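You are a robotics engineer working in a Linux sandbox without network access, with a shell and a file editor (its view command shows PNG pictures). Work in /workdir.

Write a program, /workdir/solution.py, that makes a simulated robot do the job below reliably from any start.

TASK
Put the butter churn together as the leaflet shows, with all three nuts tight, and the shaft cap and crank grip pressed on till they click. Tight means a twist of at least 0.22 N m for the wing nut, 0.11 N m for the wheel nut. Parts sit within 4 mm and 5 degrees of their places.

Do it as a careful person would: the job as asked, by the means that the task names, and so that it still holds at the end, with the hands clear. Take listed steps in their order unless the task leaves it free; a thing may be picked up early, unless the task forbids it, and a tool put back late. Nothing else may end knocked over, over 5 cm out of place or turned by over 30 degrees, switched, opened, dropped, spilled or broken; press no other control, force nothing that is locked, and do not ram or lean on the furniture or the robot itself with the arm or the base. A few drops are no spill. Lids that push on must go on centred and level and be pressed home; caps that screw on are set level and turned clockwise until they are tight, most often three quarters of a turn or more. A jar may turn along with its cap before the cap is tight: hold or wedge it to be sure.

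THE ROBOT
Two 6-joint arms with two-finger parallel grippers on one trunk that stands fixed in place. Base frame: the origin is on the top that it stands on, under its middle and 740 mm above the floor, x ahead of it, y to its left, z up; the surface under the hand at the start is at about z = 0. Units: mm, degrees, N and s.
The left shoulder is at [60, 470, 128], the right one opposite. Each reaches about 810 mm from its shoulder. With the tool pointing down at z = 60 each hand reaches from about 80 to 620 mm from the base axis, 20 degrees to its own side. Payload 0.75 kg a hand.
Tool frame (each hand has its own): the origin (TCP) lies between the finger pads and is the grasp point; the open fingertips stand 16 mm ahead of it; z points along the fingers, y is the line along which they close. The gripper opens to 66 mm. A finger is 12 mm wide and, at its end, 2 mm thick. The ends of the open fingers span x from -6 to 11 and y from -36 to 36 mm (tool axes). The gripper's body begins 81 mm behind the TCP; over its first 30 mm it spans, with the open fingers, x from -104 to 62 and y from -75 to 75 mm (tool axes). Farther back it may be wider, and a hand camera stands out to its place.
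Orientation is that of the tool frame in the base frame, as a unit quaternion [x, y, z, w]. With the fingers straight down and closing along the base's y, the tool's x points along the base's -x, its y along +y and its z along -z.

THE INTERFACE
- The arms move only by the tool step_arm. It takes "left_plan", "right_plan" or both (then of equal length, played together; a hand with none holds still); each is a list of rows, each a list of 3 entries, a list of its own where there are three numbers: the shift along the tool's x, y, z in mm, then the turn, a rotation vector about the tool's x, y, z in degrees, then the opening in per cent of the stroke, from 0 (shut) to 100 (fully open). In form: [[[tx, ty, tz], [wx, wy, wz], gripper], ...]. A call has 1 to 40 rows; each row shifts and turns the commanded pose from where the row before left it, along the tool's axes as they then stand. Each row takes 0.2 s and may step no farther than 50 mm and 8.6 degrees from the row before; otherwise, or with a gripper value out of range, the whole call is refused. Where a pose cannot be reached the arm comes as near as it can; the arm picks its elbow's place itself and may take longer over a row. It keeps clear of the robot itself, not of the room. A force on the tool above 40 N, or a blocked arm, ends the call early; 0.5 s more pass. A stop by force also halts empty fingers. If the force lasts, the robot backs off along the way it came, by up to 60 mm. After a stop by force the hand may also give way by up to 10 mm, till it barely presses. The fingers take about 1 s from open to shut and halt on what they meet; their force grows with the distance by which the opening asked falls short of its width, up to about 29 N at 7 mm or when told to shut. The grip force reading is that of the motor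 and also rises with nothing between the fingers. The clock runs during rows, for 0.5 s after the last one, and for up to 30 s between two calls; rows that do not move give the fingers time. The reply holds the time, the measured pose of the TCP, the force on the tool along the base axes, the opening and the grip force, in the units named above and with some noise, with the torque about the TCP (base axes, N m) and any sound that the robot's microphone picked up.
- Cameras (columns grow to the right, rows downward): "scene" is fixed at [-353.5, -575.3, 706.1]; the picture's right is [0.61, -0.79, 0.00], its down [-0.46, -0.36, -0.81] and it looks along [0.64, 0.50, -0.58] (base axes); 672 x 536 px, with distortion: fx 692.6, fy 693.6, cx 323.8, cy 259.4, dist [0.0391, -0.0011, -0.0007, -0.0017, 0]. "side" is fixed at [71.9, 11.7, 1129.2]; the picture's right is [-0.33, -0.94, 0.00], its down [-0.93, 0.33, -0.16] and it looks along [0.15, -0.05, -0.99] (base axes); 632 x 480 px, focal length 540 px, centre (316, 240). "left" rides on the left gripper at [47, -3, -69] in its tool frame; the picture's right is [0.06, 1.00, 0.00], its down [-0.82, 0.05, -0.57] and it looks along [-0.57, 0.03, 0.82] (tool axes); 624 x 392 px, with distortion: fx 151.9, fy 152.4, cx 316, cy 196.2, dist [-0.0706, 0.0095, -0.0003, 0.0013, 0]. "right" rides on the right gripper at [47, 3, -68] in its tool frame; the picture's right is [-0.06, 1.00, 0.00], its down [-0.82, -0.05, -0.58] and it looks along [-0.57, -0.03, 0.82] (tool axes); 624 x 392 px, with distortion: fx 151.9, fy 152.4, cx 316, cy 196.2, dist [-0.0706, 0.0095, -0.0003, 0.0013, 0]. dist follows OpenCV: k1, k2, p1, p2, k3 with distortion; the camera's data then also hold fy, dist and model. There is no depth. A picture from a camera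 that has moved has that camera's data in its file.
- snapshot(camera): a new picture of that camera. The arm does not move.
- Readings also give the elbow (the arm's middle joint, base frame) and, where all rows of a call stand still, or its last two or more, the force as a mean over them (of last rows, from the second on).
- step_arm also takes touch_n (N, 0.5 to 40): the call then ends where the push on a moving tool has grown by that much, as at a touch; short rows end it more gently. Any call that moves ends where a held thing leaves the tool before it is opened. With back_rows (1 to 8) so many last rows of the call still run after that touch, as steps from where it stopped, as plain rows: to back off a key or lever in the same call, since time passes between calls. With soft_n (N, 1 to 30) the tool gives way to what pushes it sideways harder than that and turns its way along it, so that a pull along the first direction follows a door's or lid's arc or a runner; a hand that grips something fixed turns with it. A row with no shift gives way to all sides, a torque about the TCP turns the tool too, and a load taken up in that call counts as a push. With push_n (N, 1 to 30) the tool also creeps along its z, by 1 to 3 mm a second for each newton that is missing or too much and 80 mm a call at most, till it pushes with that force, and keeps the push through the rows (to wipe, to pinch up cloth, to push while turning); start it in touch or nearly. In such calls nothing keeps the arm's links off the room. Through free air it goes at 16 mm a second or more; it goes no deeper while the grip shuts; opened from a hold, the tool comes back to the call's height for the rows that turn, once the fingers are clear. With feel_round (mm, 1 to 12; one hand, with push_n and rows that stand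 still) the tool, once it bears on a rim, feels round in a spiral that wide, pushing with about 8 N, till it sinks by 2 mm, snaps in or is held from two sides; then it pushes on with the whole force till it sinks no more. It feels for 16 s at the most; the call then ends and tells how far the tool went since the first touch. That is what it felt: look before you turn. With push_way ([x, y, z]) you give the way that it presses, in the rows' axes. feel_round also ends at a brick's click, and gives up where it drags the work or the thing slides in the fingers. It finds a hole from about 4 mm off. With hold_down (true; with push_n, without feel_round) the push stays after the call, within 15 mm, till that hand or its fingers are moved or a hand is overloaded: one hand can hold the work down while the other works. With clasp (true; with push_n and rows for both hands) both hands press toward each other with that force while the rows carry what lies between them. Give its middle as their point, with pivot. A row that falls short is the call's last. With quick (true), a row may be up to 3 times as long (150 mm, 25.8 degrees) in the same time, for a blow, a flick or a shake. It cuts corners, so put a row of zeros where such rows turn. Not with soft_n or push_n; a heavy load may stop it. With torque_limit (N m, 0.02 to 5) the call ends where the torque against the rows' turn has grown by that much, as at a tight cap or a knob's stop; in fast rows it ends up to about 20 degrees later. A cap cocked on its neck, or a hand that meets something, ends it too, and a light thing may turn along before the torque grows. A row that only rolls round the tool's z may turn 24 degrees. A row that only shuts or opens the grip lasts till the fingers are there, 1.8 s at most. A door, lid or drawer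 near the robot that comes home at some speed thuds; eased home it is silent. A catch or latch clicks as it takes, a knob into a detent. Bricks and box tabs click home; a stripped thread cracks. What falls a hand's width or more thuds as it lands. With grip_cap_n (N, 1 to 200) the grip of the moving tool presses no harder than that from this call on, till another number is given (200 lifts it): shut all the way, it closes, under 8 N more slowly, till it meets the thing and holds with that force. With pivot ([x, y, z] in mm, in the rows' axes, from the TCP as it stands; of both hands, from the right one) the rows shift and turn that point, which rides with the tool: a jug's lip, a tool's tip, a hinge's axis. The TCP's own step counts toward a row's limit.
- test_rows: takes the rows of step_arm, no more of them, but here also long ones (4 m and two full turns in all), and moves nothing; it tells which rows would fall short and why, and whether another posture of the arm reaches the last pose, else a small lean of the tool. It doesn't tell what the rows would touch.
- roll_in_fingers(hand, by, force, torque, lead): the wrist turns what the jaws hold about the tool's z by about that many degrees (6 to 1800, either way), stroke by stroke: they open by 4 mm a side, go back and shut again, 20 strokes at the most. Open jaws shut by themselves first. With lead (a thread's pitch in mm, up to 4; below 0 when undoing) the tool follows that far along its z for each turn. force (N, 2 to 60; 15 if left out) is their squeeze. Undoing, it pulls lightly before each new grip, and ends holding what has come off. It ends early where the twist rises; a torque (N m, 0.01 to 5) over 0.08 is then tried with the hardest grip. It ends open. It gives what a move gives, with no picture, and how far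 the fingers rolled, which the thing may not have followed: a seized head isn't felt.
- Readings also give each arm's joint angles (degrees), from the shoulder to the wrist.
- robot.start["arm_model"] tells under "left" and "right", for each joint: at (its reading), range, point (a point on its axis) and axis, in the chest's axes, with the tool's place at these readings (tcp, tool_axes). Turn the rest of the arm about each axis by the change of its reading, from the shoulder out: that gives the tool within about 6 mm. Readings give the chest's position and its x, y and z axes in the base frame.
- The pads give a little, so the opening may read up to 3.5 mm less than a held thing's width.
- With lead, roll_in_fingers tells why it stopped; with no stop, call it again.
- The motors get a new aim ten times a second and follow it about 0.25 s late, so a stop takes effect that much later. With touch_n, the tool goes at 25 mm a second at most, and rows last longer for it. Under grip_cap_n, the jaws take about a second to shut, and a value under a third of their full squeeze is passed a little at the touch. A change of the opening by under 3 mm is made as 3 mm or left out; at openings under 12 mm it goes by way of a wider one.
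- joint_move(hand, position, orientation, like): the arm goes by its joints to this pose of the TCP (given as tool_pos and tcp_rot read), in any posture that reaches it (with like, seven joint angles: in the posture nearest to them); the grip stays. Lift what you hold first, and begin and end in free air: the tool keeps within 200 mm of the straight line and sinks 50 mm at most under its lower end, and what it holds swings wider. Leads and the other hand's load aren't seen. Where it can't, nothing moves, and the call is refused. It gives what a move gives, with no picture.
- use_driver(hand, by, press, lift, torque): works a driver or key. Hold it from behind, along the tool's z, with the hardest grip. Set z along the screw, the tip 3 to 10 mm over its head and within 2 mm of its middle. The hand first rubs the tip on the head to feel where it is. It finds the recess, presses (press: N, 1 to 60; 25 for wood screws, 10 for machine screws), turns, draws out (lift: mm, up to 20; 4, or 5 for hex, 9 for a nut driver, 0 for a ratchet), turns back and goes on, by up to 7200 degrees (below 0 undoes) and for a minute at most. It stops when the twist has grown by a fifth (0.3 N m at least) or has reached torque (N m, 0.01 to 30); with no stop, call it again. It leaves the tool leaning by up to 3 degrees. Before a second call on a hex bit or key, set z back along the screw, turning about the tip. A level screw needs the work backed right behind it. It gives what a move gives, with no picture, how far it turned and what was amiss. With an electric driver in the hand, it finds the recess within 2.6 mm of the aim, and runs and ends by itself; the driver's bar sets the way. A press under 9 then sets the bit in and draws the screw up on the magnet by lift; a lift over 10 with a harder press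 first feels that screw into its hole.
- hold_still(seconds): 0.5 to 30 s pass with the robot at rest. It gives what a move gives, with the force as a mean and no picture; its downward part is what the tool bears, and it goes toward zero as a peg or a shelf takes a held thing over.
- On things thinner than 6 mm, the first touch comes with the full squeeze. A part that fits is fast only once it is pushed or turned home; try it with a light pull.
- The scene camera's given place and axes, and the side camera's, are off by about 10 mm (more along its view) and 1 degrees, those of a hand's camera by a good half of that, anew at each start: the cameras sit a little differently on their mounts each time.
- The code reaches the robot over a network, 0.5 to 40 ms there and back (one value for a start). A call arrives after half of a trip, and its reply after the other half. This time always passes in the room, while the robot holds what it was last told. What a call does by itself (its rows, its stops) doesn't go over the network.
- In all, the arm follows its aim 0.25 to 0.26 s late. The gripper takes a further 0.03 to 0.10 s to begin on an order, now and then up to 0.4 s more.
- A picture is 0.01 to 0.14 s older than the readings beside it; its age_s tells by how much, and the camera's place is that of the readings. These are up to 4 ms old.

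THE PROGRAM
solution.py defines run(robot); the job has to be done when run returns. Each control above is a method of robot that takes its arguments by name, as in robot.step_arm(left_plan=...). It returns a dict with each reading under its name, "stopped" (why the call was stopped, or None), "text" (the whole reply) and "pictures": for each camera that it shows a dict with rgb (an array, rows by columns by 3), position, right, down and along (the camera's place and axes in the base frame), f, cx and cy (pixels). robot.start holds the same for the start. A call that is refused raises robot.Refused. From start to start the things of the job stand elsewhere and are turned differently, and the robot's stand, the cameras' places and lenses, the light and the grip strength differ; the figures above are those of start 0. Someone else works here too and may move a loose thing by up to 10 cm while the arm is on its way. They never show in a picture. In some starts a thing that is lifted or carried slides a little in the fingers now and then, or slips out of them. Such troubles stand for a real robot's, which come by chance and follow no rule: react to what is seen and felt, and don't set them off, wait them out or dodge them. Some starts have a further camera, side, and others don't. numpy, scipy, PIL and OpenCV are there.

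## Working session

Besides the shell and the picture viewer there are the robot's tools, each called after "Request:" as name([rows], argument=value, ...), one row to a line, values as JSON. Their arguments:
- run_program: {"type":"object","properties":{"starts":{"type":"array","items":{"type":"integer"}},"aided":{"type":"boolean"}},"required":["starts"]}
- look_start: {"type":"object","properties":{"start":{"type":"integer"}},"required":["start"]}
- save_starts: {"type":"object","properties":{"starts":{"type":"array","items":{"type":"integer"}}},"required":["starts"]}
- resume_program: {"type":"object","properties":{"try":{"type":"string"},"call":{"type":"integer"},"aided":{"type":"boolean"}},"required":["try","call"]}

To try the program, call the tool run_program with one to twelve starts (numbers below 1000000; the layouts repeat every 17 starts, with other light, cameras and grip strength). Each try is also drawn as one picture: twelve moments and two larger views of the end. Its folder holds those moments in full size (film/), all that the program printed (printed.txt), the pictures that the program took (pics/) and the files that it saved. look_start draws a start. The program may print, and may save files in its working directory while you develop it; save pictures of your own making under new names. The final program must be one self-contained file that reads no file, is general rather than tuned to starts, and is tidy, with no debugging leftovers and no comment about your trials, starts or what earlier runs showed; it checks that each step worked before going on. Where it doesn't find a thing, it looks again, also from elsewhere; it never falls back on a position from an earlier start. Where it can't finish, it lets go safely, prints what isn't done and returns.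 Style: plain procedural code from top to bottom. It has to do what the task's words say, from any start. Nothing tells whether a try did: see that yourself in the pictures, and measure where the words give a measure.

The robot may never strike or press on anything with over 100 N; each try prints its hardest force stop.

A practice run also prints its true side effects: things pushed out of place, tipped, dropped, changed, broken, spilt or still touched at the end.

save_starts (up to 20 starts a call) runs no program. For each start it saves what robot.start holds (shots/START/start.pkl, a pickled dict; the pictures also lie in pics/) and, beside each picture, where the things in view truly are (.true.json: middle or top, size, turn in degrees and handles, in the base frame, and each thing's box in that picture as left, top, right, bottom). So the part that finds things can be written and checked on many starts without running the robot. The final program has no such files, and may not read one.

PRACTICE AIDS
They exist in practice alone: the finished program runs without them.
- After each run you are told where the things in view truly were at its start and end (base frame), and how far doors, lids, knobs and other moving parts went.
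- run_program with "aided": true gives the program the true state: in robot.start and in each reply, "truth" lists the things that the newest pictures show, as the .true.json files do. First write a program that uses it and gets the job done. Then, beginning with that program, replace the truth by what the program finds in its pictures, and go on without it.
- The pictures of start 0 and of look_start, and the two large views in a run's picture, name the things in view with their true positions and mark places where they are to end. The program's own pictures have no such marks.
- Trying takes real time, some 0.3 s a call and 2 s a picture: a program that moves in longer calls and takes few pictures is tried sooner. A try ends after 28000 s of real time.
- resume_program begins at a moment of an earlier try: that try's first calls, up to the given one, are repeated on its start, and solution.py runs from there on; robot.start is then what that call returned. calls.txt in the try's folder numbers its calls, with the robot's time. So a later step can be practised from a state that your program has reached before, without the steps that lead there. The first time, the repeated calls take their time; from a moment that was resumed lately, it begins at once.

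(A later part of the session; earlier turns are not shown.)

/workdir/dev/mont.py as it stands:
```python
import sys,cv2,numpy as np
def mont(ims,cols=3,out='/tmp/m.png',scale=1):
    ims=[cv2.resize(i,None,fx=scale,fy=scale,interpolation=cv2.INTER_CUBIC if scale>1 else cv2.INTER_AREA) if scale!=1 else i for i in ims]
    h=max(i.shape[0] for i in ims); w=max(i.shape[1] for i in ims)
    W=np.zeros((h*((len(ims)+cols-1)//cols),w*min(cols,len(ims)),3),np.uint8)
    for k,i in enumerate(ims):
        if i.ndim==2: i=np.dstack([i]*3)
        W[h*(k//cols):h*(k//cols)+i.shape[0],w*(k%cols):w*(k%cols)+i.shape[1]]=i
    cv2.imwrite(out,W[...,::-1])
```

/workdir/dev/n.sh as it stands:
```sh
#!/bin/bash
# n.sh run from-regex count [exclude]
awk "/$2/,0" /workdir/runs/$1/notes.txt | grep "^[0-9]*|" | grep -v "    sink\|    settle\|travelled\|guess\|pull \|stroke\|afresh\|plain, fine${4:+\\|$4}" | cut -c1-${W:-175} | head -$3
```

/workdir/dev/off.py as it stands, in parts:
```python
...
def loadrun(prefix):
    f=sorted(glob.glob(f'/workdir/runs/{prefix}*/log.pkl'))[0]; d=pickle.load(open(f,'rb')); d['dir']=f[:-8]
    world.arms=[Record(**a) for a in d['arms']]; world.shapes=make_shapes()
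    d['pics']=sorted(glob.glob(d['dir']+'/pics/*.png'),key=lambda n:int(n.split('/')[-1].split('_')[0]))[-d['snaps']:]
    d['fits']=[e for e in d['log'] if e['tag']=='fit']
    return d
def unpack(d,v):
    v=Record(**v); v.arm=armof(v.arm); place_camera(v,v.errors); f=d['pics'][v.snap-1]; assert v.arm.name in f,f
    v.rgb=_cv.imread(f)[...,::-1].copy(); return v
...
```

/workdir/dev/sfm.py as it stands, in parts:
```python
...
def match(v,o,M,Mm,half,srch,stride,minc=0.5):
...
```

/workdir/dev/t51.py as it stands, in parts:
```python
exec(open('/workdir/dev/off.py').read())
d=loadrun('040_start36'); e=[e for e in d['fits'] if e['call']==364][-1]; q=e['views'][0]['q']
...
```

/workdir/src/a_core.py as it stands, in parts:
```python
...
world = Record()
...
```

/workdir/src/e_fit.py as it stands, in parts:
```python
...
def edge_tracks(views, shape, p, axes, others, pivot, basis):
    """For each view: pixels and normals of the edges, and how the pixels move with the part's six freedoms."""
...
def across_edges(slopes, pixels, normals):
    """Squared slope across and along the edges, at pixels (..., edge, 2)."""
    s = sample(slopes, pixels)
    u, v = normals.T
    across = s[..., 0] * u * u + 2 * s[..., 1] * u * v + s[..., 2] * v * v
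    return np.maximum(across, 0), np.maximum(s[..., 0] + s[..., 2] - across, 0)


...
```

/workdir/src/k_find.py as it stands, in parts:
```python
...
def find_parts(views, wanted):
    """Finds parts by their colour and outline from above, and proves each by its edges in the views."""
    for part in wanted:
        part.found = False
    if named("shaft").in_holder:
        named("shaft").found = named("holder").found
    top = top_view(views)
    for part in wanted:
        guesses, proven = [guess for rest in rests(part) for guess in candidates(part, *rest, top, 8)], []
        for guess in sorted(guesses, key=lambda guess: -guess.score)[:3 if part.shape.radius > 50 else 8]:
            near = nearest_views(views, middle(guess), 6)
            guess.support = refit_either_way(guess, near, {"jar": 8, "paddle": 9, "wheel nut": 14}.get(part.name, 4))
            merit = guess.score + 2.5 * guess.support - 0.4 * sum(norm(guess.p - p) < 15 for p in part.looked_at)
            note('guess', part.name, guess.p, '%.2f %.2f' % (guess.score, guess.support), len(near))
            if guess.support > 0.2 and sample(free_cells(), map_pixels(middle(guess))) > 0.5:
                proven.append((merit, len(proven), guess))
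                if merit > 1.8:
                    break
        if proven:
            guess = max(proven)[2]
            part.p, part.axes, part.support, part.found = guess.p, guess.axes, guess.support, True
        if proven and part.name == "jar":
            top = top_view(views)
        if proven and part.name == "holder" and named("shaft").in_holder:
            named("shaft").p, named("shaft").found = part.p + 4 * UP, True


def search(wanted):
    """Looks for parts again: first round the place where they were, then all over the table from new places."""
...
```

View /tmp/m.png

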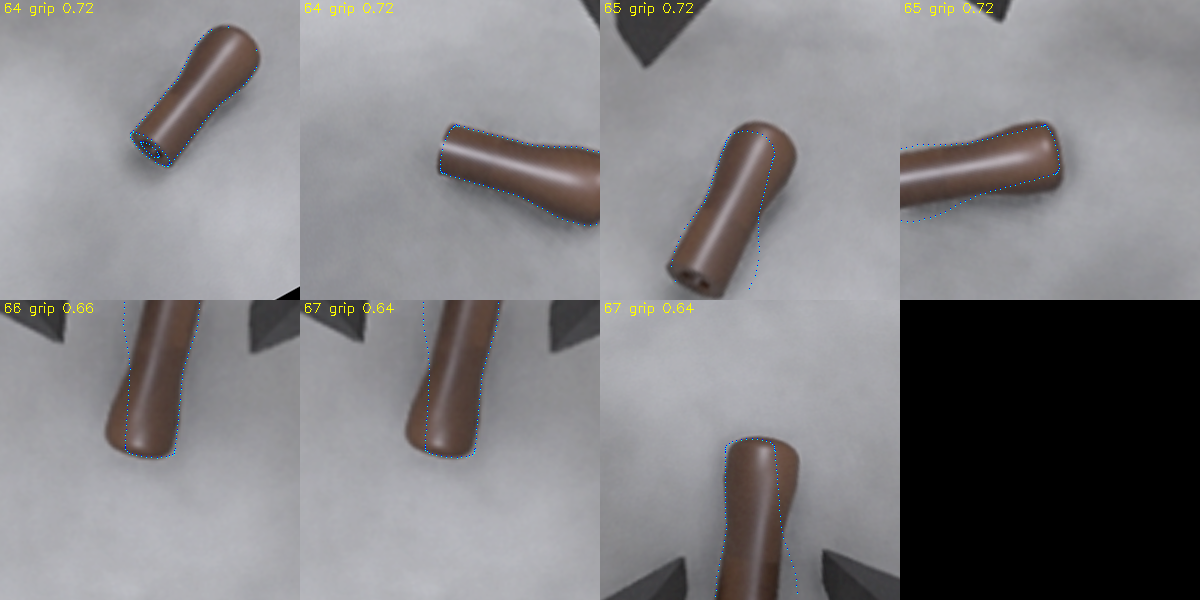

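```bash
cd /workdir; cat > dev/t60.py <<'E'
exec(open('/workdir/dev/off.py').read())
def sharp(views,shape,p,axes):
    tr=edge_tracks(views,shape,p,axes,(),p,np.eye(3))
    a=np.concatenate([np.maximum(np.subtract(*across_edges(s,px,n)),0) for s,px,n,_ in tr])
    return np.sqrt(a).mean(), np.log1p(a).mean(), np.percentile(np.sqrt(a),25)
for r in sorted(glob.glob('/workdir/runs/04[3-6]_*'))[::1]:
    try: d=loadrun(r.split('/')[-1])
    except Exception as e: continue
    F=d['fits']
    for k in range(len(F)-1):
        a,b=F[k],F[k+1]
        if a['name']==b['name']=='grip' and a['call']==b['call'] and a['call']>90 and len(a['views'])==2 and abs(a['axes0'][2,2])<.5 and a['axes0'][:,2]@b['axes0'][:,2]<-.9:
            try: V=[unpack(d,v) for v in a['views']]
            except Exception: continue
            s=world.shapes['grip']
            print(r[-11:],a['call'],'%.2f %.2f'%(a['out'][2],b['out'][2]),np.array(sharp(V,s,*a['out'][:2])),np.array(sharp(V,s,*b['out'][:2])))
            break
E
python3 dev/t60.py
```

```text
044_start44 113 0.82 0.67 [25.49  6.15 16.84] [14.6   4.66  5.27]
044_start46 128 0.75 0.74 [34.3   6.58 26.39] [23.76  5.46  6.46]
044_start48 127 0.73 0.73 [30.05  6.36 23.7 ] [21.37  5.23  6.76]
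044_start50 1415 0.81 0.68 [29.88  6.46 16.11] [15.21  4.69  5.41]
044_start51 162 0.84 0.64 [32.53  6.62 20.55] [16.95  5.02  7.52]
044_start52 97 0.58 0.48 [13.68  4.7   6.24] [9.64 3.76 2.99]
044_start54 167 0.82 0.69 [22.78  5.84 11.73] [15.83  4.82  6.98]
044_start55 1132 0.75 0.67 [22.78  5.81 12.22] [15.69  4.84  6.7 ]
046_start44 113 0.77 0.60 [24.61  6.   14.27] [13.6   4.6   6.11]
046_start45 1745 0.74 0.62 [26.46  5.99 16.59] [14.27  4.43  4.59]
046_start48 125 0.72 0.72 [30.96  6.37 23.82] [20.13  5.09  5.18]
046_start49 1325 0.85 0.57 [25.55  6.19 19.07] [14.29  4.08  1.64]
046_start51 157 0.83 0.64 [31.87  6.58 20.6 ] [15.91  4.94  7.04]
046_start52 97 0.56 0.46 [13.13  4.65  6.1 ] [9.21 3.7  2.85]
046_start54 168 0.80 0.69 [22.45  5.78 11.77] [14.59  4.65  6.38]
046_start56 1421 0.79 0.65 [35.53  6.57 15.76] [16.22  4.43  3.86]
046_start57 114 0.62 0.53 [18.99  5.31 10.88] [10.01  3.9   3.92]
046_start58 1712 0.77 0.58 [20.96  5.62 12.01] [10.04  3.76  2.65]
```

```bash
cd /workdir; W=175 dev/n.sh 046_start52 "===== 8" 75 "churn lid\|shaft \[\|near, far"
```

```text
673|151 ===== 8 the wing nut clock 1161 cpu 68
679|153 closely [0.55] 0.55
679|153 examine wing nut 2 [ 403.77 -116.92    7.79] [ 0.87 -0.5   0.  ] 59.94 0.55 <at(408,-129) z0.0 y61.0 t90; at(503,-363) z0.0 y-71.0 t90>
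679|153 shift wing nut right 0 0 [ 403.77 -116.92    7.79] -> [240.   -60.     7.79] [-0.34  0.94  0.  ]
682|154 hover wing nut right 0 0.58
694|155 at grasp [-0.75 -0.27 -0.43] 0.61
695|155 shut 34.6 36
696|156 hold wing nut [-0.73  1.53 -0.01] [0.03 0.07 0.9 ] 0.59
698|157 in place wing nut 0.88 129 <rel(218,50) z24.0 y60.0 t90; at(503,-363) z0.0 y-71.0 t90>
700|158 in place wing nut 0.81 129 <rel(125,-111) z28.0 y-163.0 t91; at(503,-363) z0.0 y-71.0 t90>
708|158 set down [ 1.79 -0.08 -1.04] [-1.  -3.4  9.9]
712|159 rests [242.09 -61.79   7.8 ] 0.58 <at(236,-57) z-6.0 y-162.0 t90; at(503,-363) z0.0 y-71.0 t90>
716|161 closely [0.57 0.2  0.55 0.57 0.22 0.21 0.25 0.2  0.19 0.19] 0.57
716|161 examine wing nut 2 [242.61 -62.09   7.37] [-0.35  0.93  0.08] -160.3 0.57 <at(236,-57) z-6.0 y-162.0 t90; at(503,-363) z0.0 y-71.0 t90>
716|161 shift wing nut left 0 0 [242.61 -62.09   7.37] -> [220.   -60.     7.37] [-0.35  0.93  0.08]
720|162 hover wing nut left 0 0.65
729|163 at grasp [-0.16 -0.44 -1.61] 0.64
730|163 shut 34.6 36
731|164 hold wing nut [-0.5   1.41  0.01] [ 0.07 -0.   -5.34] 0.57
733|165 in place wing nut 0.91 115 <rel(126,-114) z17.0 y-156.0 t89; at(503,-363) z0.0 y-71.0 t90>
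735|166 in place wing nut 0.93 115 <rel(121,-136) z19.0 y-155.0 t89; at(503,-363) z0.0 y-71.0 t90>
735|166 TROUBLE the wing nut has slid in the fingers
736|167 in place wing nut 0.93 115 <rel(121,-136) z19.0 y-155.0 t89; at(503,-363) z0.0 y-71.0 t90>
736|167 put back wing nut [220.   -60.     6.21]
738|168 in place wing nut 0.93 115 <rel(121,-136) z18.0 y-155.0 t89; at(503,-363) z0.0 y-71.0 t90>
749|168 set down [-0.66 -1.28 -0.67] [-0.2  0.7 12.4]
753|169 rests [219.5  -62.06   6.21] 0.67 <at(210,-57) z-6.0 y-157.0 t90; at(503,-363) z0.0 y-71.0 t90>
765|174 closely [0.55 0.21 0.55 0.55 0.16 0.21 0.29 0.22 0.22 0.14] 0.55
765|174 examine wing nut 2 [217.99 -62.33   7.57] [-0.44  0.9   0.04] -154.3 0.55 <at(210,-57) z-6.0 y-157.0 t90; at(503,-363) z0.0 y-71.0 t90>
765|174 shift wing nut right 0 0 [217.99 -62.33   7.57] -> [220.   -60.     7.57] [-0.11  0.99  0.04]
769|175 hover wing nut right 0 0.55
775|176 at grasp [-0.14 -0.42  0.78] 0.56
776|176 shut 34.6 36
777|177 hold wing nut [-0.45  1.11 -0.07] [ 0.05  0.04 -0.54] 0.54
779|178 in place wing nut 0.78 104 <rel(126,-138) z21.0 y-156.0 t90; at(503,-363) z0.0 y-71.0 t90>
781|179 in place wing nut 0.60 104 <rel(123,-132) z24.0 y-175.0 t90; at(503,-363) z0.0 y-71.0 t90>
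787|179 set down [0.23 0.91 0.1 ] [-0.7  1.7 13.2]
791|180 rests [222.15 -59.11   7.57] 0.53 <at(218,-53) z-6.0 y-175.0 t90; at(503,-363) z0.0 y-71.0 t90>
795|182 closely [0.54 0.18 0.54 0.35 0.22 0.22 0.24 0.21 0.23 0.14] 0.54
795|182 examine wing nut 2 [222.13 -59.26   7.57] [-0.12  0.99  0.04] -174.04 0.54 <at(218,-53) z-6.0 y-175.0 t90; at(503,-363) z0.0 y-71.0 t90>
795|182 shift wing nut left 0 0 [222.13 -59.26   7.57] -> [220.   -60.     7.57] [-0.12  0.99  0.04]
799|183 hover wing nut left 0 0.66
811|184 at grasp [ 0.18 -0.56 -0.73] 0.65
812|184 shut 34.6 36
813|185 hold wing nut [-1.53  1.1  -0.07] [ 0.06 -0.01 -3.61] 0.59
815|186 in place wing nut 0.90 115 <rel(120,-132) z18.0 y-170.0 t89; at(503,-363) z0.0 y-71.0 t90>
817|187 in place wing nut 0.91 115 <rel(120,-133) z19.0 y-171.0 t89; at(503,-363) z0.0 y-71.0 t90>
821|187 set down [-0.38 -0.77 -0.98] [ 1.5 -7.3  9. ]
825|188 rests [219.4  -59.46   7.58] 0.67 <at(212,-54) z-6.0 y-171.0 t90; at(503,-363) z0.0 y-71.0 t90>
830|190 closely [0.6  0.17 0.57 0.44 0.18 0.22 0.21 0.21 0.22 0.18] 0.6
830|190 examine wing nut 2 [217.58 -59.76   7.58] [-0.19  0.98  0.04] -169.59 0.60 <at(212,-54) z-6.0 y-171.0 t90; at(503,-363) z0.0 y-71.0 t90>
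830|190 shift wing nut left 0 0 [217.58 -59.76   7.58] -> [220.   -60.     7.58] [-0.19  0.98  0.04]
834|191 hover wing nut left 0 0.66
845|192 at grasp [-0.97 -0.49 -0.9 ] 0.65
846|192 shut 34.6 36
847|193 hold wing nut [-0.65  0.96  0.05] [-0.05  0.   -3.3 ] 0.57
849|194 in place wing nut 0.93 118 <rel(120,-137) z17.0 y-165.0 t87; at(503,-363) z0.0 y-71.0 t90>
852|195 in place wing nut 0.92 118 <rel(121,-135) z19.0 y-166.0 t88; at(503,-363) z0.0 y-71.0 t90>
855|195 set down [-2.55 -0.99 -0.88] [-0.1 -1.1  3.4]
859|196 rests [217.89 -59.72   7.62] 0.68 <at(210,-55) z-6.0 y-165.0 t90; at(503,-363) z0.0 y-71.0 t90>
864|198 closely [0.6  0.17 0.57 0.53 0.17 0.19 0.21 0.19 0.25 0.14] 0.6
864|198 examine wing nut 2 [216.14 -60.68   7.62] [-0.28  0.96  0.03] -164.06 0.60 <at(210,-55) z-6.0 y-165.0 t90; at(503,-363) z0.0 y-71.0 t90>
864|198 shift wing nut left 0 0 [216.14 -60.68   7.62] -> [220.   -60.     7.62] [-0.28  0.96  0.03]
868|199 hover wing nut left 0 0.67
882|200 at grasp [ 1.54  0.21 -0.4 ] 0.64
883|200 shut 34.6 36
884|201 hold wing nut [-1.05  0.77 -0.06] [ 0.11 -0.01 -3.34] 0.57
886|202 in place wing nut 0.89 105 <rel(121,-139) z17.0 y-161.0 t90; at(503,-363) z0.0 y-71.0 t90>
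888|203 in place wing nut 0.88 105 <rel(121,-134) z17.0 y-161.0 t90; at(503,-363) z0.0 y-71.0 t90>
898|203 set down [-0.35 -1.04 -0.4 ] [ 0.1  1.2 10.7]
902|204 rests [219.76 -61.38   7.63] 0.67 <at(211,-57) z-6.0 y-162.0 t90; at(503,-363) z0.0 y-71.0 t90>
907|206 closely [0.58 0.15 0.54 0.54 0.23 0.23 0.2  0.21 0.17 0.17] 0.58
907|206 examine wing nut 2 [218.21 -62.43   7.64] [-0.32  0.95  0.03] -161.86 0.58 <at(211,-57) z-6.0 y-162.0 t90; at(503,-363) z0.0 y-71.0 t90>
907|206 shift wing nut right 0 0 [218.21 -62.43   7.64] -> [220.   -60.     7.64] [0.02 1.   0.03]
911|207 hover wing nut right 0 0.58
```

```bash
cd /workdir; W=175 dev/n.sh 046_start53 "===== 4" 32 "closely"; grep -h "cork" runs/046_start53/notes.txt | head -30 | cut -c1-100
```

```text
515|184 ===== 4 the paddle clock 1063 cpu 75
521|186 examine paddle 2 [-33.04 280.61   0.  ] [0. 0. 1.] -2.45 0.71 <at(91,231) z0.0 y51.0 t0; at(-38,279) z0.0 y-92.0 t0>
524|187 hover paddle left -15 0.65
532|188 at grasp [ 6.86 -4.04  2.55] 0.64
537|188 shut 29.6 30.5
538|189 hold paddle [-1.63  0.19 -0.24] [-0.04  0.17  0.24] 0.65
540|190 in place paddle 0.78 111 <at(91,231) z0.0 y51.0 t0; rel(170,-395) z60.0 y-89.0 t0>
545|191 in place paddle 0.85 111 <at(91,231) z0.0 y51.0 t0; rel(-21,-18) z242.0 y111.0 t3>
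551|191 gauge [ 0.08 -0.64  0.  ] miss [17.4  27.03 68.97] <at(91,231) z0.0 y51.0 t0; rel(-21,-18) z242.0 y111.0 t3>
566|191 entered [21.9  57.54 -5.99] [  5.  -10.6   2.9]
582|191   twist 1 16.89 [ 1.8 -3.7 10.1]
583|191   twist 1 16.88 [ 1.5 -0.3  9.7]
584|191   twist 1 16.94 [1.4 1.3 9.9]
585|191   twist -1 16.66 [-2.1  5.8  4.2]
587|191   twist -1 12.38 [-3.5  7.   5.8]
588|191   twist -1 12.21 [-4.3  6.9  5.1]
589|191   twist -1 12.21 [-2.7  6.9  4.4]
590|191   twist -1 11.9 [-3.1  9.6  5.1]
591|191   twist -1 11.89 [-1.5  5.5  3.9]
592|191   twist 1 11.59 [1.8 0.5 4. ]
597|191   twist 1 -4.99 [ 0.9 -1.2  2.4]
597|191 down [33.91 75.32 44.51] [ 0.9 -1.2  2.4]
608|194 churn base 3 [ 0.04 -0.34  0.  ] 0.17 0.47
608|194 shaft [ 0.13 -1.19 17.  ] [-0. -0.  1.] 25.03 0.43 <rel(0,1) z17.0 y-62.0 t0>
608|194 seated? paddle home [-1.89  0.24 -0.02] 0.06 high [-0.93  0.27 25.98] 0.10 tilt 0.4 <at(91,231) z0.0 y51.0 t0; at(305,-19) z-21.0 y-155.0 t90>
608|194 TROUBLE the paddle does not sit in its place
615|197 churn base 3 [-0.11  0.01  0.  ] -0.21 0.53
615|197 shaft [ 0.14 -0.89 17.  ] [-0.   -0.01  1.  ] 27.96 0.40 <rel(0,1) z17.0 y-62.0 t0>
615|197 seated? paddle home [1.09 0.37 0.12] 0.07 high [-0.23  0.55 34.43] 0.12 tilt 1.3 <at(91,231) z0.0 y51.0 t0; at(305,-19) z-21.0 y-155.0 t90>
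753|261 TROUBLE the paddle is not to be found
760|264 churn base 3 [0.48 0.2  0.  ] 0.29 0.51
760|264 shaft [-0.05 -1.33 17.  ] [-0.   -0.01  1.  ] 28.97 0.44 <rel(0,1) z17.0 y-62.0 t0>
220|99 TROUBLE the cork is not to be found
302|134 guess cork [422.37 -36.82   0.  ] 0.06 0.33 6
321|142 examine cork 2 [424.94 -39.39   0.  ] [0. 0. 1.] 0.0 0.22 <at(112,-263) z0.0 y-159.0 t0>
336|148 guess cork [ 111.82 -263.15    0.  ] 0.16 0.62 3
336|148 guess cork [422.48 -36.89   0.  ] 0.09 0.24 5
340|150 examine cork 2 [ 111.51 -262.36    0.  ] [0. 0. 1.] 0.0 0.80 <at(112,-263) z0.0 y-159.0 t0>
340|150 [('base', array([226.4 , -70.08,   0.  ]), True), ('lid', array([ 438.16, -441.32,    0.  ])
```

```bash
cd /workdir; grep -h "^5[2-5][0-9]|" runs/046_start53/notes.txt | cut -c1-140; sed -n 522,546p runs/046_start53/calls.txt | tr '\n' ';'; grep -h "gauge" runs/046*/notes.txt | python3 -c "
import sys,re
for l in sys.stdin:
    m=re.search(r'miss \[([^\]]*)\]',l); v=[float(x) for x in m.group(1).split()]
    if max(map(abs,v))>1.6: print(l[:110])"; grep -h "at grasp" runs/046*/notes.txt | python3 -c "
import sys,re
for l in sys.stdin:
    m=re.search(r'grasp \[([^\]]*)\]',l); v=[float(x) for x in m.group(1).split()]
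    if max(map(abs,v))>3.5: print(l[:110].strip())"
```

```text
521|186 closely [0.71] 0.71
521|186 examine paddle 2 [-33.04 280.61   0.  ] [0. 0. 1.] -2.45 0.71 <at(91,231) z0.0 y51.0 t0; at(-38,279) z0.0 y-92.0 t0>
524|187 hover paddle left -15 0.65
525|187     settle [ 9.85 -2.   30.41] [ 2.92 -4.56 -2.29 -0.58  6.08 -0.43]
526|187     settle [3.37 4.67 4.55] [ 0.42 -1.13  0.28 -0.36  1.49  0.08]
527|187     settle [2.76 3.7  1.71] [ 0.34 -0.27  0.1  -0.27  1.22  0.39]
528|187     sink 10 -0.2 [-34.65 282.18  52.56] [ 0.9 -1.7  3.4]
529|187     sink 10 0.61 [-34.23 282.79  43.36] [ 0.2 -1.6  3.2]
530|187     sink 10 1.62 [-34.35 284.83  34.38] [ 1.  -1.5  2.3]
531|187     sink 3.53 0.94 [-34.55 284.65  30.16] [-0.3 -1.1  3.3]
532|188 at grasp [ 6.86 -4.04  2.55] 0.64
537|188 shut 29.6 30.5
538|189 hold paddle [-1.63  0.19 -0.24] [-0.04  0.17  0.24] 0.65
540|190 in place paddle 0.78 111 <at(91,231) z0.0 y51.0 t0; rel(170,-395) z60.0 y-89.0 t0>
543|190     settle [13.6  23.45 47.94] [  2.12   5.89 -21.44  -0.37  16.27   6.09]
544|190     settle [14.02 24.74 59.  ] [  2.17   5.44 -22.82  -0.25  16.48   4.62]
545|191 in place paddle 0.85 111 <at(91,231) z0.0 y51.0 t0; rel(-21,-18) z242.0 y111.0 t3>
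546|191     settle [15.76 25.5  63.61] [  2.19   5.6  -24.04   0.    17.48   4.61]
547|191     settle [15.63 26.16 63.66] [  2.17   5.57 -24.04   0.09  17.64   4.61]
548|191     settle [15.79 25.95 63.93] [  2.17   5.55 -24.04   0.11  17.56   4.79]
549|191     settle [15.76 25.93 63.92] [  2.17   5.55 -24.04   0.09  17.56   4.88]
550|191     settle [17.57 26.33 65.83] [  2.18   5.34 -24.04   0.57  17.41   5.02]
551|191     settle [17.4  27.03 68.97] [  2.18   5.01 -24.04   0.59  17.42   5.36]
551|191 gauge [ 0.08 -0.64  0.  ] miss [17.4  27.03 68.97] <at(91,231) z0.0 y51.0 t0; rel(-21,-18) z242.0 y111.0 t3>
552|191     sink 5.0 -8.62 [242.37 -25.8  264.59] [  6.1 -14.4   5.5]
553|191     sink 5.0 -8.73 [243.43 -24.78 259.48] [  5.3 -14.2   5.7]
554|191     sink 5.0 -8.8 [245.19 -22.36 254.41] [  5.7 -13.2   6.6]
555|191     sink 5.0 -8.91 [244.63 -20.84 249.3 ] [  4.9 -13.3   4.5]
556|191     sink 5.0 -8.41 [244.28 -19.51 244.8 ] [  4.4 -12.5   4.7]
557|191     sink 5.0 -9.02 [245.14 -17.29 239.19] [  4.2 -12.2   4.7]
558|191     sink 5.0 -9.22 [245.79 -15.67 233.99] [  5.3 -11.9   3.9]
559|191     sink 5.0 -9.21 [246.11 -15.55 229.  ] [  4.4 -11.5   3.9]
522 1082.6 s step_arm;523 1084.9 s step_arm;524 1084.9 s snapshot;525 1086.9 s step_arm;526 1089.2 s step_arm;527 1091.5 s step_arm;528 1092.8 s step_arm;529 1094.1 s step_arm;530 1095.4 s step_arm;531 1096.3 s step_arm;532 1096.3 s snapshot;533 1097.8 s step_arm;534 1098.8 s step_arm;535 1099.8 s step_arm;536 1100.7 s step_arm;537 1102.0 s step_arm;538 1102.0 s snapshot;539 1104.8 s step_arm;540 1104.8 s snapshot;541 1113.5 s step_arm;542 1118.4 s step_arm;543 1119.5 s step_arm;544 1121.0 s step_arm;545 1121.1 s snapshot;546 1121.8 s step_arm;218|70 gauge [-0.08  0.04  0.  ] miss [-0.38  0.32 -1.61] <rel(2,-0) z49.0 y-120.0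 t0>

508|116 gauge [ 0.12 -0.02  0.  ] miss [-0.08  0.33 -1.73 -0.15  0.28 -1.95  0.04  0.31 -1.51] <rel(-2,4) z154
1513|324 gauge [ 0.33 -0.19  0.  ] miss [-0.29  0.17  1.99] <rel(-1,49) z187.0 y-92.0 t1>

414|112 gauge [ 1.16 -0.41  0.  ] miss [-0.15  0.13 -1.4  -0.19  0.2  -1.14 -0.07  0.15 -1.67] <rel(1,3) z156.
501|130 gauge [-0.71  0.03  0.  ] miss [-0.2  -0.21 -1.75] <at(352,-149) z0.0 y-160.0 t90; rel(71,2) z160.0 y-
1430|302 gauge [-0.79  0.04  0.  ] miss [0.34 0.04 1.65] <rel(-1,-50) z193.0 y124.0 t0>

1165|243 gauge [-0.53  0.14  0.  ] miss [ 1.61  0.16 -0.24] <rel(-0,48) z188.0 y10.0 t1>

551|191 gauge [ 0.08 -0.64  0.  ] miss [17.4  27.03 68.97] <at(91,231) z0.0 y51.0 t0; rel(-21,-18) z242.0 y111
326|92 gauge [-1.22 -0.72  0.  ] miss [-0.18  0.44  1.81] <at(385,270) z0.0 y-170.0 t0; rel(-0,-1) z182.0 y76.
647|160 gauge [-0.35 -0.3   0.  ] miss [-0.38 -0.81 -2.84] <rel(-72,-1) z159.0 y-91.0 t0; at(638,-345) z0.0 y1
1455|304 gauge [-1.17 -0.09  0.  ] miss [ 0.18  0.32 -1.95] <rel(-2,-50) z190.0 y25.0 t1>

364|118 gauge [-0.18  0.03  0.  ] miss [ 0.33 -0.12  1.89] <rel(0,0) z180.0 y-14.0 t1; rel(0,0) z47.0 y166.0 t
1155|265 gauge [-0.    0.22  0.  ] miss [-0.28 -0.27 -1.8 ] <rel(2,2) z180.0 y142.0 t1>

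1250|285 gauge [0.55 0.09 0.  ] miss [-0.2   0.05  2.56] <rel(1,46) z186.0 y121.0 t0>

331|90 gauge [0. 0. 0.] miss [-0.11  0.36 -1.83] <rel(1,-1) z47.0 y-105.0 t0; rel(1,-1) z188.0 y165.0 t0>

472|118 gauge [-0.53  0.83  0.  ] miss [0.2  0.13 1.88 0.07 0.11 1.73 0.23 0.1  2.03] <rel(2,4) z157.0 y-94.0 
561|136 gauge [-0.43 -0.08  0.  ] miss [ 0.62  1.64 -1.95] <at(97,69) z0.0 y-164.0 t90; rel(72,1) z158.0 y85.0
1174|245 gauge [-0.36  0.12  0.  ] miss [ 0.58 -0.77 -1.82] <rel(-2,51) z188.0 y-2.0 t0>

960|198 at grasp [ 2.59 -1.77  3.58] 0.80
666|174 at grasp [3.62 0.64 0.64] 0.68
586|137 at grasp [ 1.55 -0.48 -9.37] 0.74
532|188 at grasp [ 6.86 -4.04  2.55] 0.64
1547|318 at grasp [ 2.57 -1.76 -3.67] 0.78
2670|557 at grasp [ 3.74 -1.45 -2.25] 0.81
2838|592 at grasp [ 3.87 -1.16 -1.46] 0.79
3172|662 at grasp [ 3.69 -2.43 -2.05] 0.79
424|107 at grasp [-4.28 -0.46 -8.91] 0.76
```

```bash
cd /workdir; grep -h "^15[3-9][0-9]|" runs/046_start54/notes.txt | grep "sink\|STOP" | cut -c1-110 | head -40; python3 - <<'E'
exec(open('/workdir/dev/off.py').read())
d=loadrun('046_start53')
for e in d['fits']:
    if 520<=e['call']<=546 and e['name']=='paddle': print(e['call'],[v['q'] for v in e['views']][-1])
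E
grep -h "fall\|short\|reach" runs/*/printed.txt | sort | uniq -c | sort -rn | head
```

```text
1535|317     sink 10 1.06 [ 80.4  257.77  44.55] [ 2.  -0.4  1.6]
1536|317     sink 10 0.14 [ 79.99 256.46  33.63] [ 0.9 -1.3  3. ]
1537|317     sink 10 1.02 [ 80.24 256.56  24.51] [ 0.5 -1.6  3.1]
1538|317     sink 9.31 2.0 [ 80.29 255.96  16.19] [ 0.3  2.3 12.7]
1539|317     sink 0.99 2.98 [ 80.28 255.96  16.18] [ 0.3  2.8 17.5]
1540|317     sink 0.98 3.86 [ 80.28 255.96  16.08] [ 0.4  5.3 23.3]
1541|317     sink 0.88 4.74 [ 80.28 255.96  16.08] [-0.1  7.3 28.9]
1542|317     sink 0.88 5.62 [ 80.29 255.96  16.08] [ 0.2  4.4 27.2]
1543|317     sink 0.88 6.51 [ 80.3  255.96  16.09] [ 0.6  5.6 32.3]
1544|317     sink 0.89 7.4 [ 80.3  255.96  16.09] [-1.5  9.5 38.8]
1545|317 STOPPED left stopped in row 1 (left hand): the force on the tool passed its limit at 42 N (the readin
1557|321     sink 8 -0.42 [ 81.05 255.05  24.2 ] [0.3 0.4 2.2]
1558|321     sink 6.36 1.53 [ 80.93 255.04  19.8 ] [ 0.8  3.  12.8]
1559|321     sink 1.95 3.38 [ 80.94 254.84  19.7 ] [ 0.8  5.  20.3]
1560|321     sink 1.85 4.73 [ 81.26 254.15  19.2 ] [ 1.   4.9 24.1]
1561|321     sink 1.35 5.29 [ 81.39 253.76  18.41] [ 1.6  6.7 25. ]
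1575|325     sink 10 0.68 [ 80.42 254.29  44.55] [ 0.3 -1.2  3.4]
1576|325     sink 10 0.86 [ 80.49 253.68  34.73] [ 0.9 -0.9  2.2]
1577|325     sink 10 -0.76 [ 80.59 253.56  23.11] [ 0.8 -0.9  2.6]
1578|325     sink 7.91 0.01 [ 79.28 253.08  15.97] [ 1.3 -0.6  3.2]
1579|325     sink 0.77 0.69 [ 79.28 253.08  15.87] [ 0.5  2.  11.6]
1588|329     sink 8 0.38 [ 80.21 254.57  20.19] [ 1.7 -0.4  3.2]
1589|329     sink 6.7 2.97 [ 80.09 254.77  16.08] [ 0.   2.  14.1]
1590|329     sink 2.59 5.47 [ 79.99 254.77  15.98] [ 0.5  6.9 28.2]
1591|329 STOPPED left stopped in row 1 (left hand): the force on the tool passed its limit at 41 N (the readin
521 [-143.29  -27.26   52.23    0.07   66.84   28.16]
524 [-116.61  -12.1    39.61    3.91   78.4    15.32]
532 [-120.04   -2.6    46.28    4.36   63.7    14.58]
538 [-120.08   -1.87   45.32    4.8    62.78   13.97]
      2 Trying again: the wing nut cannot be reached
      1 out of reach right [655. -20. 290.] 651.9300119326391
      1 out of reach left [655.  60. 290.] 626.9102599652099
      1 left hand would fall short: row 1 (row 1: the arm is stretched; short by 121.0 mm and 0.0 degrees; no clear posture reaches the last pose from here)
      1 FAILED 10 tightening the first wing nut Trouble('the wing nut cannot be reached')
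```

```bash
cd /workdir; for s in 44 45 47 48 49 51 54 56 57 58; do echo "== $s"; awk '/===== 9/,0' runs/046_start$s/notes.txt | python3 -c "
import sys,re
out=[];cur=[]
for l in sys.stdin:
    m=re.match(r'\d+\|\d+    (-?[\d.]+) ([\d.]+)',l)
    if m: cur.append('%d'%(100*float(m.group(1))))
    elif 'afresh' in l and cur: cur.append('|')
    elif 'stroke' in l and 'True' in l: cur.append('S'+l.split()[-1])
    elif 'churn lid' in l and cur:
        m=re.search(r'\[(.*)\] (\S+) (\S+)',l); print('  ',' '.join(cur)[-170:],'=>',m.group(1),m.group(2),m.group(3)); cur=[]
"; done
```

```text
== 44
   S-0.12 37 45 56 63 => -0.54  0.56  0.   -0.2 0.63
   28 31 28 | 20 17 12 2 10 24 28 32 26 32 27 28 27 30 32 27 32 24 32 40 27 41 33 44 44 46 16 11 28 99 => -0.67 -1.47  0.   -1.5 0.67
== 45
   S-0.14 31 33 41 38 44 56 56 83 => 0.02 0.35 0.   0.35 0.64
   39 33 36 | 19 15 11 12 13 24 28 31 31 40 36 39 33 39 36 34 42 43 39 43 42 41 43 43 45 43 51 50 56 54 73 => -0.08  0.18  0.   -0.36 0.65
   S-0.28 40 =>  2.16 11.43  0.   6.69 0.41
== 47
   34 37 43 | | | => -15.99  -6.02   0.   -12.88 0.11
== 48
   S-0.14 39 44 50 52 59 64 => -0.03  0.19  0.   0.39 0.67
   28 36 31 | 21 15 12 13 13 24 27 24 26 28 30 30 28 30 34 30 28 34 34 35 35 41 40 42 43 45 42 42 44 47 42 50 49 51 95 => -0.7 -0.6  0.  -0.43 0.65
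   28 33 =>  7.01 10.88  0.   5.74 0.47
== 49
   S-0.21 36 37 38 38 43 46 46 45 46 37 48 50 | 19 15 6 4 11 25 31 38 48 66 => 0.74 0.95 0.   0.92 0.66
   31 33 32 | 24 11 16 10 18 24 35 37 39 37 37 39 36 34 34 39 40 39 42 44 44 48 45 46 44 40 50 53 52 129 =>  0.01 -0.89  0.   -0.58 0.66
   S-0.31 43 => -0.2   0.64  0.   -0.06 0.65
== 51
   S0.0 37 48 52 59 =>  0.74 -0.2   0.   0.02 0.66
   25 24 21 | 14 16 10 9 9 20 24 27 23 27 24 24 25 25 30 32 28 30 28 33 32 31 38 41 20 14 5 42 77 => -0.89  0.43  0.   -0.83 0.65
   S-0.25 36 => -3.56  5.29  0.   -19.03 0.19
== 54
   S-0.12 42 49 47 48 61 => -0.3   0.47  0.   0.1 0.54
   S-0.21 36 31 33 28 28 34 31 33 33 37 | 19 19 14 7 12 25 32 31 28 32 30 31 33 34 32 35 35 38 37 42 43 46 46 47 52 50 80 => -0.21 -0.38  0.   -0.15 0.56
   S-0.28 43 =>  2.34 16.47  0.   9.46 0.30
== 56
   S0.01 48 50 64 => 0.09 0.12 0.   0.06 0.59
   40 31 28 33 | 15 11 12 2 10 25 23 28 28 35 36 32 38 37 34 35 36 38 36 43 37 39 34 28 35 27 57 66 =>  0.14 -0.03  0.   -0.12 0.62
   S-0.28 38 => 4.98 7.52 0.   6.15 0.48
== 57
   S-0.08 43 57 =>  1.64 -0.35  0.   0.38 0.64
   24 31 22 | 19 15 13 10 14 27 22 28 26 28 21 19 27 35 28 32 24 34 36 28 31 39 35 33 33 36 33 36 36 37 44 72 => -0.27 -0.51  0.   -0.79 0.64
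   S-0.32 34 => 9.33 7.86 0.   6.39 0.51
== 58
   S-0.09 39 52 47 54 65 => -0.39  0.52  0.   1.06 0.67
   26 23 28 | 19 15 10 8 16 25 27 27 23 30 27 28 25 28 36 35 36 28 38 35 41 43 39 46 47 44 47 69 =>  0.08 -0.42  0.   -0.77 0.68
   S-0.32 37 => 5.7  9.66 0.   7.08 0.49
```

```bash
cd /workdir; for s in 45 48 49 51 54 56 57 58; do echo "== $s $(awk '/===== 16/,/===== 17/' runs/046_start$s/notes.txt | grep "^[0-9|]* down\|stroke" | cut -d' ' -f2- | sed 's/stroke //; s/False //' | cut -c1-26 | tr '\n' ';')"; done;  awk '/===== 16/,/===== 17/' runs/046_start51/notes.txt | grep "afresh\|churn" | head -12| cut -c1-150; awk '/===== 9/,0' runs/046_start47/notes.txt | grep -v "sink\|settle" | grep "afresh\|stroke\|STOP\|    " | cut -c1-185 | head -40
```

```text
== 45 down [-0.34  0.05  6.21] [;299 0.14;568 0.14;838 0.1;1106 0.1;1376 0.13;1647 0.14;1918 0.16;2164 True -0.28;
== 48 down [0.19 0.59 5.74] [ 4.;299 0.12;569 0.17;840 0.13;1099 0.12;1370 0.13;1656 0.12;1923 0.12;2189 0.25;
== 49 down [ 0.15 -0.5   6.51] [;299 0.12;571 0.08;842 0.12;1112 0.12;1382 0.12;1653 0.13;1924 0.1;2161 True -0.31;
== 51 down [-1.52 -0.24  5.75] [;299 0.07;569 0.08;838 0.1;1107 0.13;1377 0.1;1647 0.08;1915 0.11;2153 True -0.25;
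== 54 down [-0.97  1.01  5.85] [;299 0.09;568 0.12;837 0.12;1107 0.15;1377 0.13;1645 0.13;1915 0.09;2147 True -0.28;
== 56 down [0.12 0.99 6.03] [ 4.;300 0.11;569 0.13;838 0.11;1109 0.11;1378 0.12;1647 0.15;1915 0.11;2157 True -0.28;
== 57 down [1.28 1.6  6.64] [ 7.;300 0.09;568 0.12;837 0.12;1106 0.11;1376 0.1;1645 0.06;1915 0.1;2149 True -0.32;
== 58 down [-0.58  1.01  5.91] [;299 0.07;569 0.14;839 0.11;1108 0.1;1379 0.1;1649 0.1;1919 0.07;2160 True -0.32;
1435|314 afresh 22.0 -120.9 [ 4.84  1.54 25.77] 0.59 [359.49 130.57 176.88] <rel(-1,51) z177.0 y54.0 t0>
1444|315 afresh 22.0 -119.7 [ 3.74  0.19 26.68] 0.30 [364.55 132.24 176.14] <rel(-1,52) z176.0 y144.0 t0>
1452|316 afresh 22.0 -120.2 [ 5.55  2.05 23.96] 0.54 [368.39 134.77 175.39] <rel(0,52) z176.0 y-125.0 t0>
1461|317 afresh 22.0 -120.2 [ 3.26  0.21 28.42] 0.32 [373.76 136.64 174.64] <rel(-1,52) z175.0 y-33.0 t0>
1469|318 afresh 22.0 -120.8 [ 4.64  0.05 25.32] 0.62 [378.05 139.9  173.89] <rel(-1,51) z174.0 y57.0 t0>
1477|319 afresh 22.0 -118.7 [ 3.59 -0.13 25.1 ] 0.33 [380.54 141.73 173.14] <rel(-1,52) z173.0 y146.0 t0>
1485|320 afresh 22.0 -120.9 [ 4.27 -0.05 24.85] 0.65 [382.9  146.45 172.4 ] <rel(-0,52) z173.0 y-123.0 t0>
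1498|323 churn lid 3 [-3.56  5.29  0.  ] -19.03 0.19
1498|323 TROUBLE the churn is not where it was
1504|326 churn lid 3 [-3.61  4.17  0.  ] 24.28 0.24
1504|326 TROUBLE the churn is not where it was
1510|329 churn lid 3 [1.39 0.63 0.  ] 29.77 0.16
607|144 examine wing nut 2 [ 357.01 -157.45    7.79] [-0.35  0.94  0.  ] -159.29 0.57 <at(352,-149) z0.0 y-160.0 t90; rel(72,0) z141.0 y163.0 t0>
607|144 shift wing nut right -30 7 [ 357.01 -157.45    7.79] -> [160.   -80.     1.82] [-0.22  0.1   0.97]
683|157 stroke 299 False 0.1
689|158 afresh 14.8 -31.8 [ 3.82  1.02 21.52] 0.60 [286.46 154.54 144.97] <rel(-73,-1) z145.0 y158.0 t0; rel(72,0) z141.0 y163.0 t0>
690|158 stroke 480 False 0.16
698|159 afresh 14.8 -30.8 [ 3.68  1.05 21.14] 0.61 [286.35 154.58 144.34] <rel(-73,-1) z145.0 y-23.0 t0; rel(72,0) z141.0 y163.0 t0>
699|159 stroke 660 False 0.1
707|160 afresh 14.8 -29.9 [ 3.75  1.19 21.68] 0.56 [286.51 154.57 143.72] <rel(-73,-1) z144.0 y157.0 t0; rel(72,0) z141.0 y163.0 t0>
708|160 stroke 839 False 0.16
715|161 afresh 14.8 -30.8 [ 4.22  0.76 20.2 ] 0.59 [286.12 154.66 143.09] <rel(-73,-1) z144.0 y-23.0 t0; rel(72,0) z141.0 y163.0 t0>
716|161 stroke 1018 False 0.13
723|162 afresh 14.8 -30.7 [ 4.57  1.32 21.54] 0.57 [286.46 154.77 142.47] <rel(-73,-1) z143.0 y157.0 t0; rel(72,0) z141.0 y163.0 t0>
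724|162 stroke 1198 False 0.1
733|163 afresh 14.8 -29.9 [ 3.03  0.94 20.12] 0.59 [286.38 154.54 141.84] <rel(-73,-1) z142.0 y-23.0 t0; rel(72,0) z141.0 y163.0 t0>
734|163 stroke 1378 False 0.15
743|164 afresh 14.8 -30.0 [ 4.28  1.18 21.46] 0.58 [286.43 154.68 141.21] <rel(-73,-1) z142.0 y157.0 t0; rel(72,0) z141.0 y163.0 t0>
744|164 stroke 1557 False 0.07
752|165 afresh 14.8 -31.0 [ 3.83  1.13 20.05] 0.55 [286.36 154.75 140.59] <rel(-73,-1) z141.0 y-22.0 t0; rel(72,0) z141.0 y163.0 t0>
753|165 stroke 1737 False 0.12
761|166 afresh 14.8 -40.1 [ 3.34  1.21 20.68] 0.54 [286.42 154.91 139.96] <rel(-73,-1) z140.0 y167.0 t0; rel(72,0) z141.0 y163.0 t0>
763|166 stroke 1925 False 0.11
769|167 afresh 14.8 -51.4 [ 3.74  0.89 22.39] 0.55 [286.06 154.88 139.3 ] <rel(-72,-0) z140.0 y-2.0 t0; rel(73,1) z141.0 y164.0 t0>
771|167 stroke 2126 False 0.11
780|168 afresh 14.0 36.9 [ 4.81  0.92 19.42] 0.31 [286.11 154.99 139.01] <rel(-72,-0) z139.0 y-111.0 t0; rel(73,1) z141.0 y164.0 t0>
781|168 stroke 2238 False 0.1
787|169 afresh 14.0 35.8 [ 3.65  0.85 20.67] 0.33 [285.65 155.44 139.  ] <rel(-72,1) z139.0 y-109.0 t0; rel(72,-1) z141.0 y164.0 t0>
788|169 stroke 2352 False 0.1
794|170 afresh 14.8 -68.9 [ 3.53  0.56 22.15] 0.50 [285.73 155.4  139.  ] <rel(-71,-0) z139.0 y-163.0 t0; rel(72,-1) z141.0 y164.0 t0>
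796|170 stroke 2570 False 0.34
797|170    0.34 14.3
798|170    0.37 14.3
799|170    0.43 14.6
808|171 afresh 0.0 -20.3 [  6.4  -22.82  12.66] 0.16 [283.63 154.44 139.  ] <rel(-72,-0) z139.0 y14.0 t0; rel(72,0) z141.0 y173.0 t0>
815|172 afresh 0.0 -17.1 [ 1.47 16.44 21.23] 0.18 [280.33 152.24 139.01] <rel(-73,1) z139.0 y27.0 t0; rel(72,-0) z141.0 y174.0 t0>
821|173 afresh 0.0 -77.1 [ 4.53 -0.43 21.24] 0.06 [279.66 153.72 139.01] <rel(-72,0) z139.0 y35.0 t0; rel(72,-0) z141.0 y-178.0 t0>
837|178 STOPPED left stopped in row 25 (left hand): the force on the tool passed its limit at 47 N (the readings are from after the stop); the commanded pose is now the measured one [24
864|191 churn lid 3 [  3.72 -13.2    0.  ] -0.86 0.08
882|199 STOPPED left stopped in row 25 (left hand): the force on the tool passed its limit at 50 N (the readings are from after the stop); the commanded pose is now the measured one [24
890|202 STOPPED left stopped in row 25 (left hand): the force on the tool passed its limit at 46 N (the readings are from after the stop); the commanded pose is now the measured one [24
    keep_trying(*job)
```

```bash
cd /workdir; for s in 56 58 57 45; do awk '/===== 13/,/===== 14/' runs/046_start$s/notes.txt | awk '/gauge/,0' | grep -v "settle\|churn lid\|pinion" | cut -c1-150 | head -22; echo; done; ls runs/046_start56 | grep -v cp_
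```

```text
1155|265 gauge [-0.    0.22  0.  ] miss [-0.28 -0.27 -1.8 ] <rel(2,2) z180.0 y142.0 t1>
1156|265     sink 5.0 1.81 [268.01  75.36 193.42] [ 4.7 -7.1  1.5]
1157|265     sink 5.0 1.6 [267.72  75.78 188.21] [ 4.5 -7.2  2.5]
1158|265     sink 0.81 2.41 [267.72  75.78 188.21] [ 4.1 -7.8  2.9]
1159|265     sink 0.81 3.25 [267.72  75.78 188.24] [ 5.  -7.7  4.6]
1160|265     sink 0.83 3.98 [267.62  75.68 188.14] [ 3.1 -7.8  5.4]
1161|265     sink 0.73 4.72 [267.62  75.68 188.14] [ 4.1 -5.9  3.9]
1162|265     sink 0.74 5.45 [267.62  75.68 188.14] [ 4.  -6.7  5.7]
1163|265     sink 0.74 6.19 [267.62  75.58 188.14] [ 2.3 -4.   4.9]
1164|265     sink 0.74 6.94 [267.62  75.58 188.15] [ 4.2 -6.4  6.9]
1165|265     sink 0.75 7.7 [267.52  75.59 188.17] [ 3.6 -6.2  5.5]
1165|265 entered [-0.4  -0.63 -5.29] [ 3.6 -6.2  5.5]
1166|265 down [-0.4  -0.63  1.21] [ 1.6 -1.9  1.5]
1168|265 HEARD heard: snap
1176|268 seated? cap home [-0.01  0.15  1.59] 0.64 high [0.09 0.17 1.71] 0.64 tilt 0.3 <rel(1,1) z169.0 y142.0 t0>
1176|268 [cp s14 call 1176 clock 2256 real 1449]
1176|268 ===== 14 the spacer clock 2256 cpu 114

1400|306 gauge [0.13 0.29 0.  ] miss [-0.37  0.51 -0.65] <rel(0,1) z181.0 y-19.0 t0>
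1401|306     sink 5.0 -0.1 [337.05 121.18 192.08] [ 6.1 -7.3  3. ]
1402|306     sink 5.0 2.01 [337.36 121.25 189.19] [ 5.1 -7.   2.5]
1403|306     sink 2.36 2.38 [337.75 120.53 187.19] [ 6.6 -6.6  4. ]
1403|306 entered [ 0.45 -0.22 -5.65] [ 6.6 -6.6  4. ]
1404|306     sink 3.85 6.25 [336.96 120.92 187.21] [ 5.9 -6.2  6.6]
1405|306     sink 2.75 8.91 [336.97 120.92 187.13] [ 4.1 -5.9  8.8]
1406|306 down [-0.23 -0.07  0.75] [-0.2  0.2  0.9]
1408|306 HEARD heard: snap
1416|309 seated? cap home [-0.81 -0.1   1.  ] 0.71 high [-0.83 -0.17  1.05] 0.71 tilt 0.4 <rel(2,2) z169.0 y-19.0 t0>
1416|309 [cp s14 call 1416 clock 2512 real 1544]
1416|309 ===== 14 the spacer clock 2512 cpu 144

1117|235 gauge [ 0.34 -0.54  0.  ] miss [-0.25 -0.29  1.1 ] <rel(-1,-0) z182.0 y-93.0 t1>
1118|235     sink 5.0 -1.47 [271.61  68.05 190.82] [ 4.6 -9.7  1.8]
1119|235     sink 5.0 -1.07 [271.92  68.01 186.22] [ 5.4 -8.5  3.2]
1120|235     sink 1.03 -0.04 [271.92  67.91 186.22] [ 4.1 -8.5  2.1]
1121|235     sink 1.03 0.96 [271.81  67.91 186.19] [ 3.5 -4.2  2.1]
1122|235     sink 1.0 1.95 [271.81  67.91 186.19] [ 2.3 -4.4  1.6]
1123|235     sink 1.0 3.01 [272.01  67.51 186.26] [ 3.6 -7.2  3.5]
1124|235     sink 1.06 3.87 [271.82  67.41 186.06] [ 3.4 -5.7  2.6]
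1125|235     sink 0.86 4.51 [271.71  67.41 185.83] [ 4.1 -7.3  5.3]
1125|235 entered [-0.42 -1.07 -5.4 ] [ 4.1 -7.3  5.3]
1126|235     sink 4.1 8.52 [271.4   68.21 185.74] [ 4.3 -5.6  8.2]
1127|235 down [-0.61 -0.47  0.97] [-1.   4.3 -3.4]
1135|235 press [-0.22  0.25  0.03] [ 2.7 -3.2  2.6] 0
1136|235 press [-0.42  0.46 -0.17] [ 4.1 -7.2  9.2] 0
1137|235 HEARD heard: snap
1137|235 press [-0.01  1.47 -1.19] [-1.1  0.9  4.8] 1
1146|238 seated? cap home [-0.16  0.28  0.08] 0.67 high [0.07 0.33 0.17] 0.67 tilt 0.5 <rel(-1,-0) z168.0 y-92.0 t1>
1146|238 [cp s14 call 1146 clock 2128 real 1357]
1146|238 ===== 14 the spacer clock 2128 cpu 98

1432|306 gauge [ 0.3  -0.43  0.  ] miss [-0.37  0.22 -0.79] <rel(-1,-2) z180.0 y113.0 t1>
1433|306     sink 5.0 0.3 [327.5  115.38 192.04] [ 6.1 -7.5  1.7]
1434|306     sink 5.0 1.2 [327.6  115.2  187.94] [ 5.3 -7.2  2.7]
1435|306     sink 1.41 2.31 [327.6  115.1  187.64] [ 5.8 -5.8  2.3]
1436|306     sink 1.11 2.61 [327.61 115.3  186.84] [ 4.9 -5.9  3.6]
1436|306 entered [-0.12 -0.59 -5.7 ] [ 4.9 -5.9  3.6]
1437|306     sink 3.8 6.22 [327.61 115.1  186.65] [ 4.9 -6.1  5.7]
1438|306     sink 2.78 9.01 [327.71 115.   186.66] [ 3.6 -5.1  8.3]
1439|306 down [ 0.19 -1.17  0.56] [-0.4  1.3  0. ]
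1447|306 press [ 0.12 -0.45  0.37] [ 4.7 -6.1  6.6] 0
1448|306 press [ 0.12 -0.35  0.37] [ 4.2 -4.6  7.8] 0
1449|306 HEARD heard: snap
1449|306 press [-0.08  1.05 -0.53] [0.2 0.8 5. ] 1
1457|309 seated? cap home [-0.49 -0.42  0.07] 0.67 high [-0.47 -0.46  0.11] 0.67 tilt 0.3 <rel(-1,-1) z168.0 y113.0 t0>
1457|309 [cp s14 call 1457 clock 2467 real 1607]
1457|309 ===== 14 the spacer clock 2467 cpu 143

calls.txt
film
film.png
log.pkl
notes.txt
pics
printed.txt
solution.py
```

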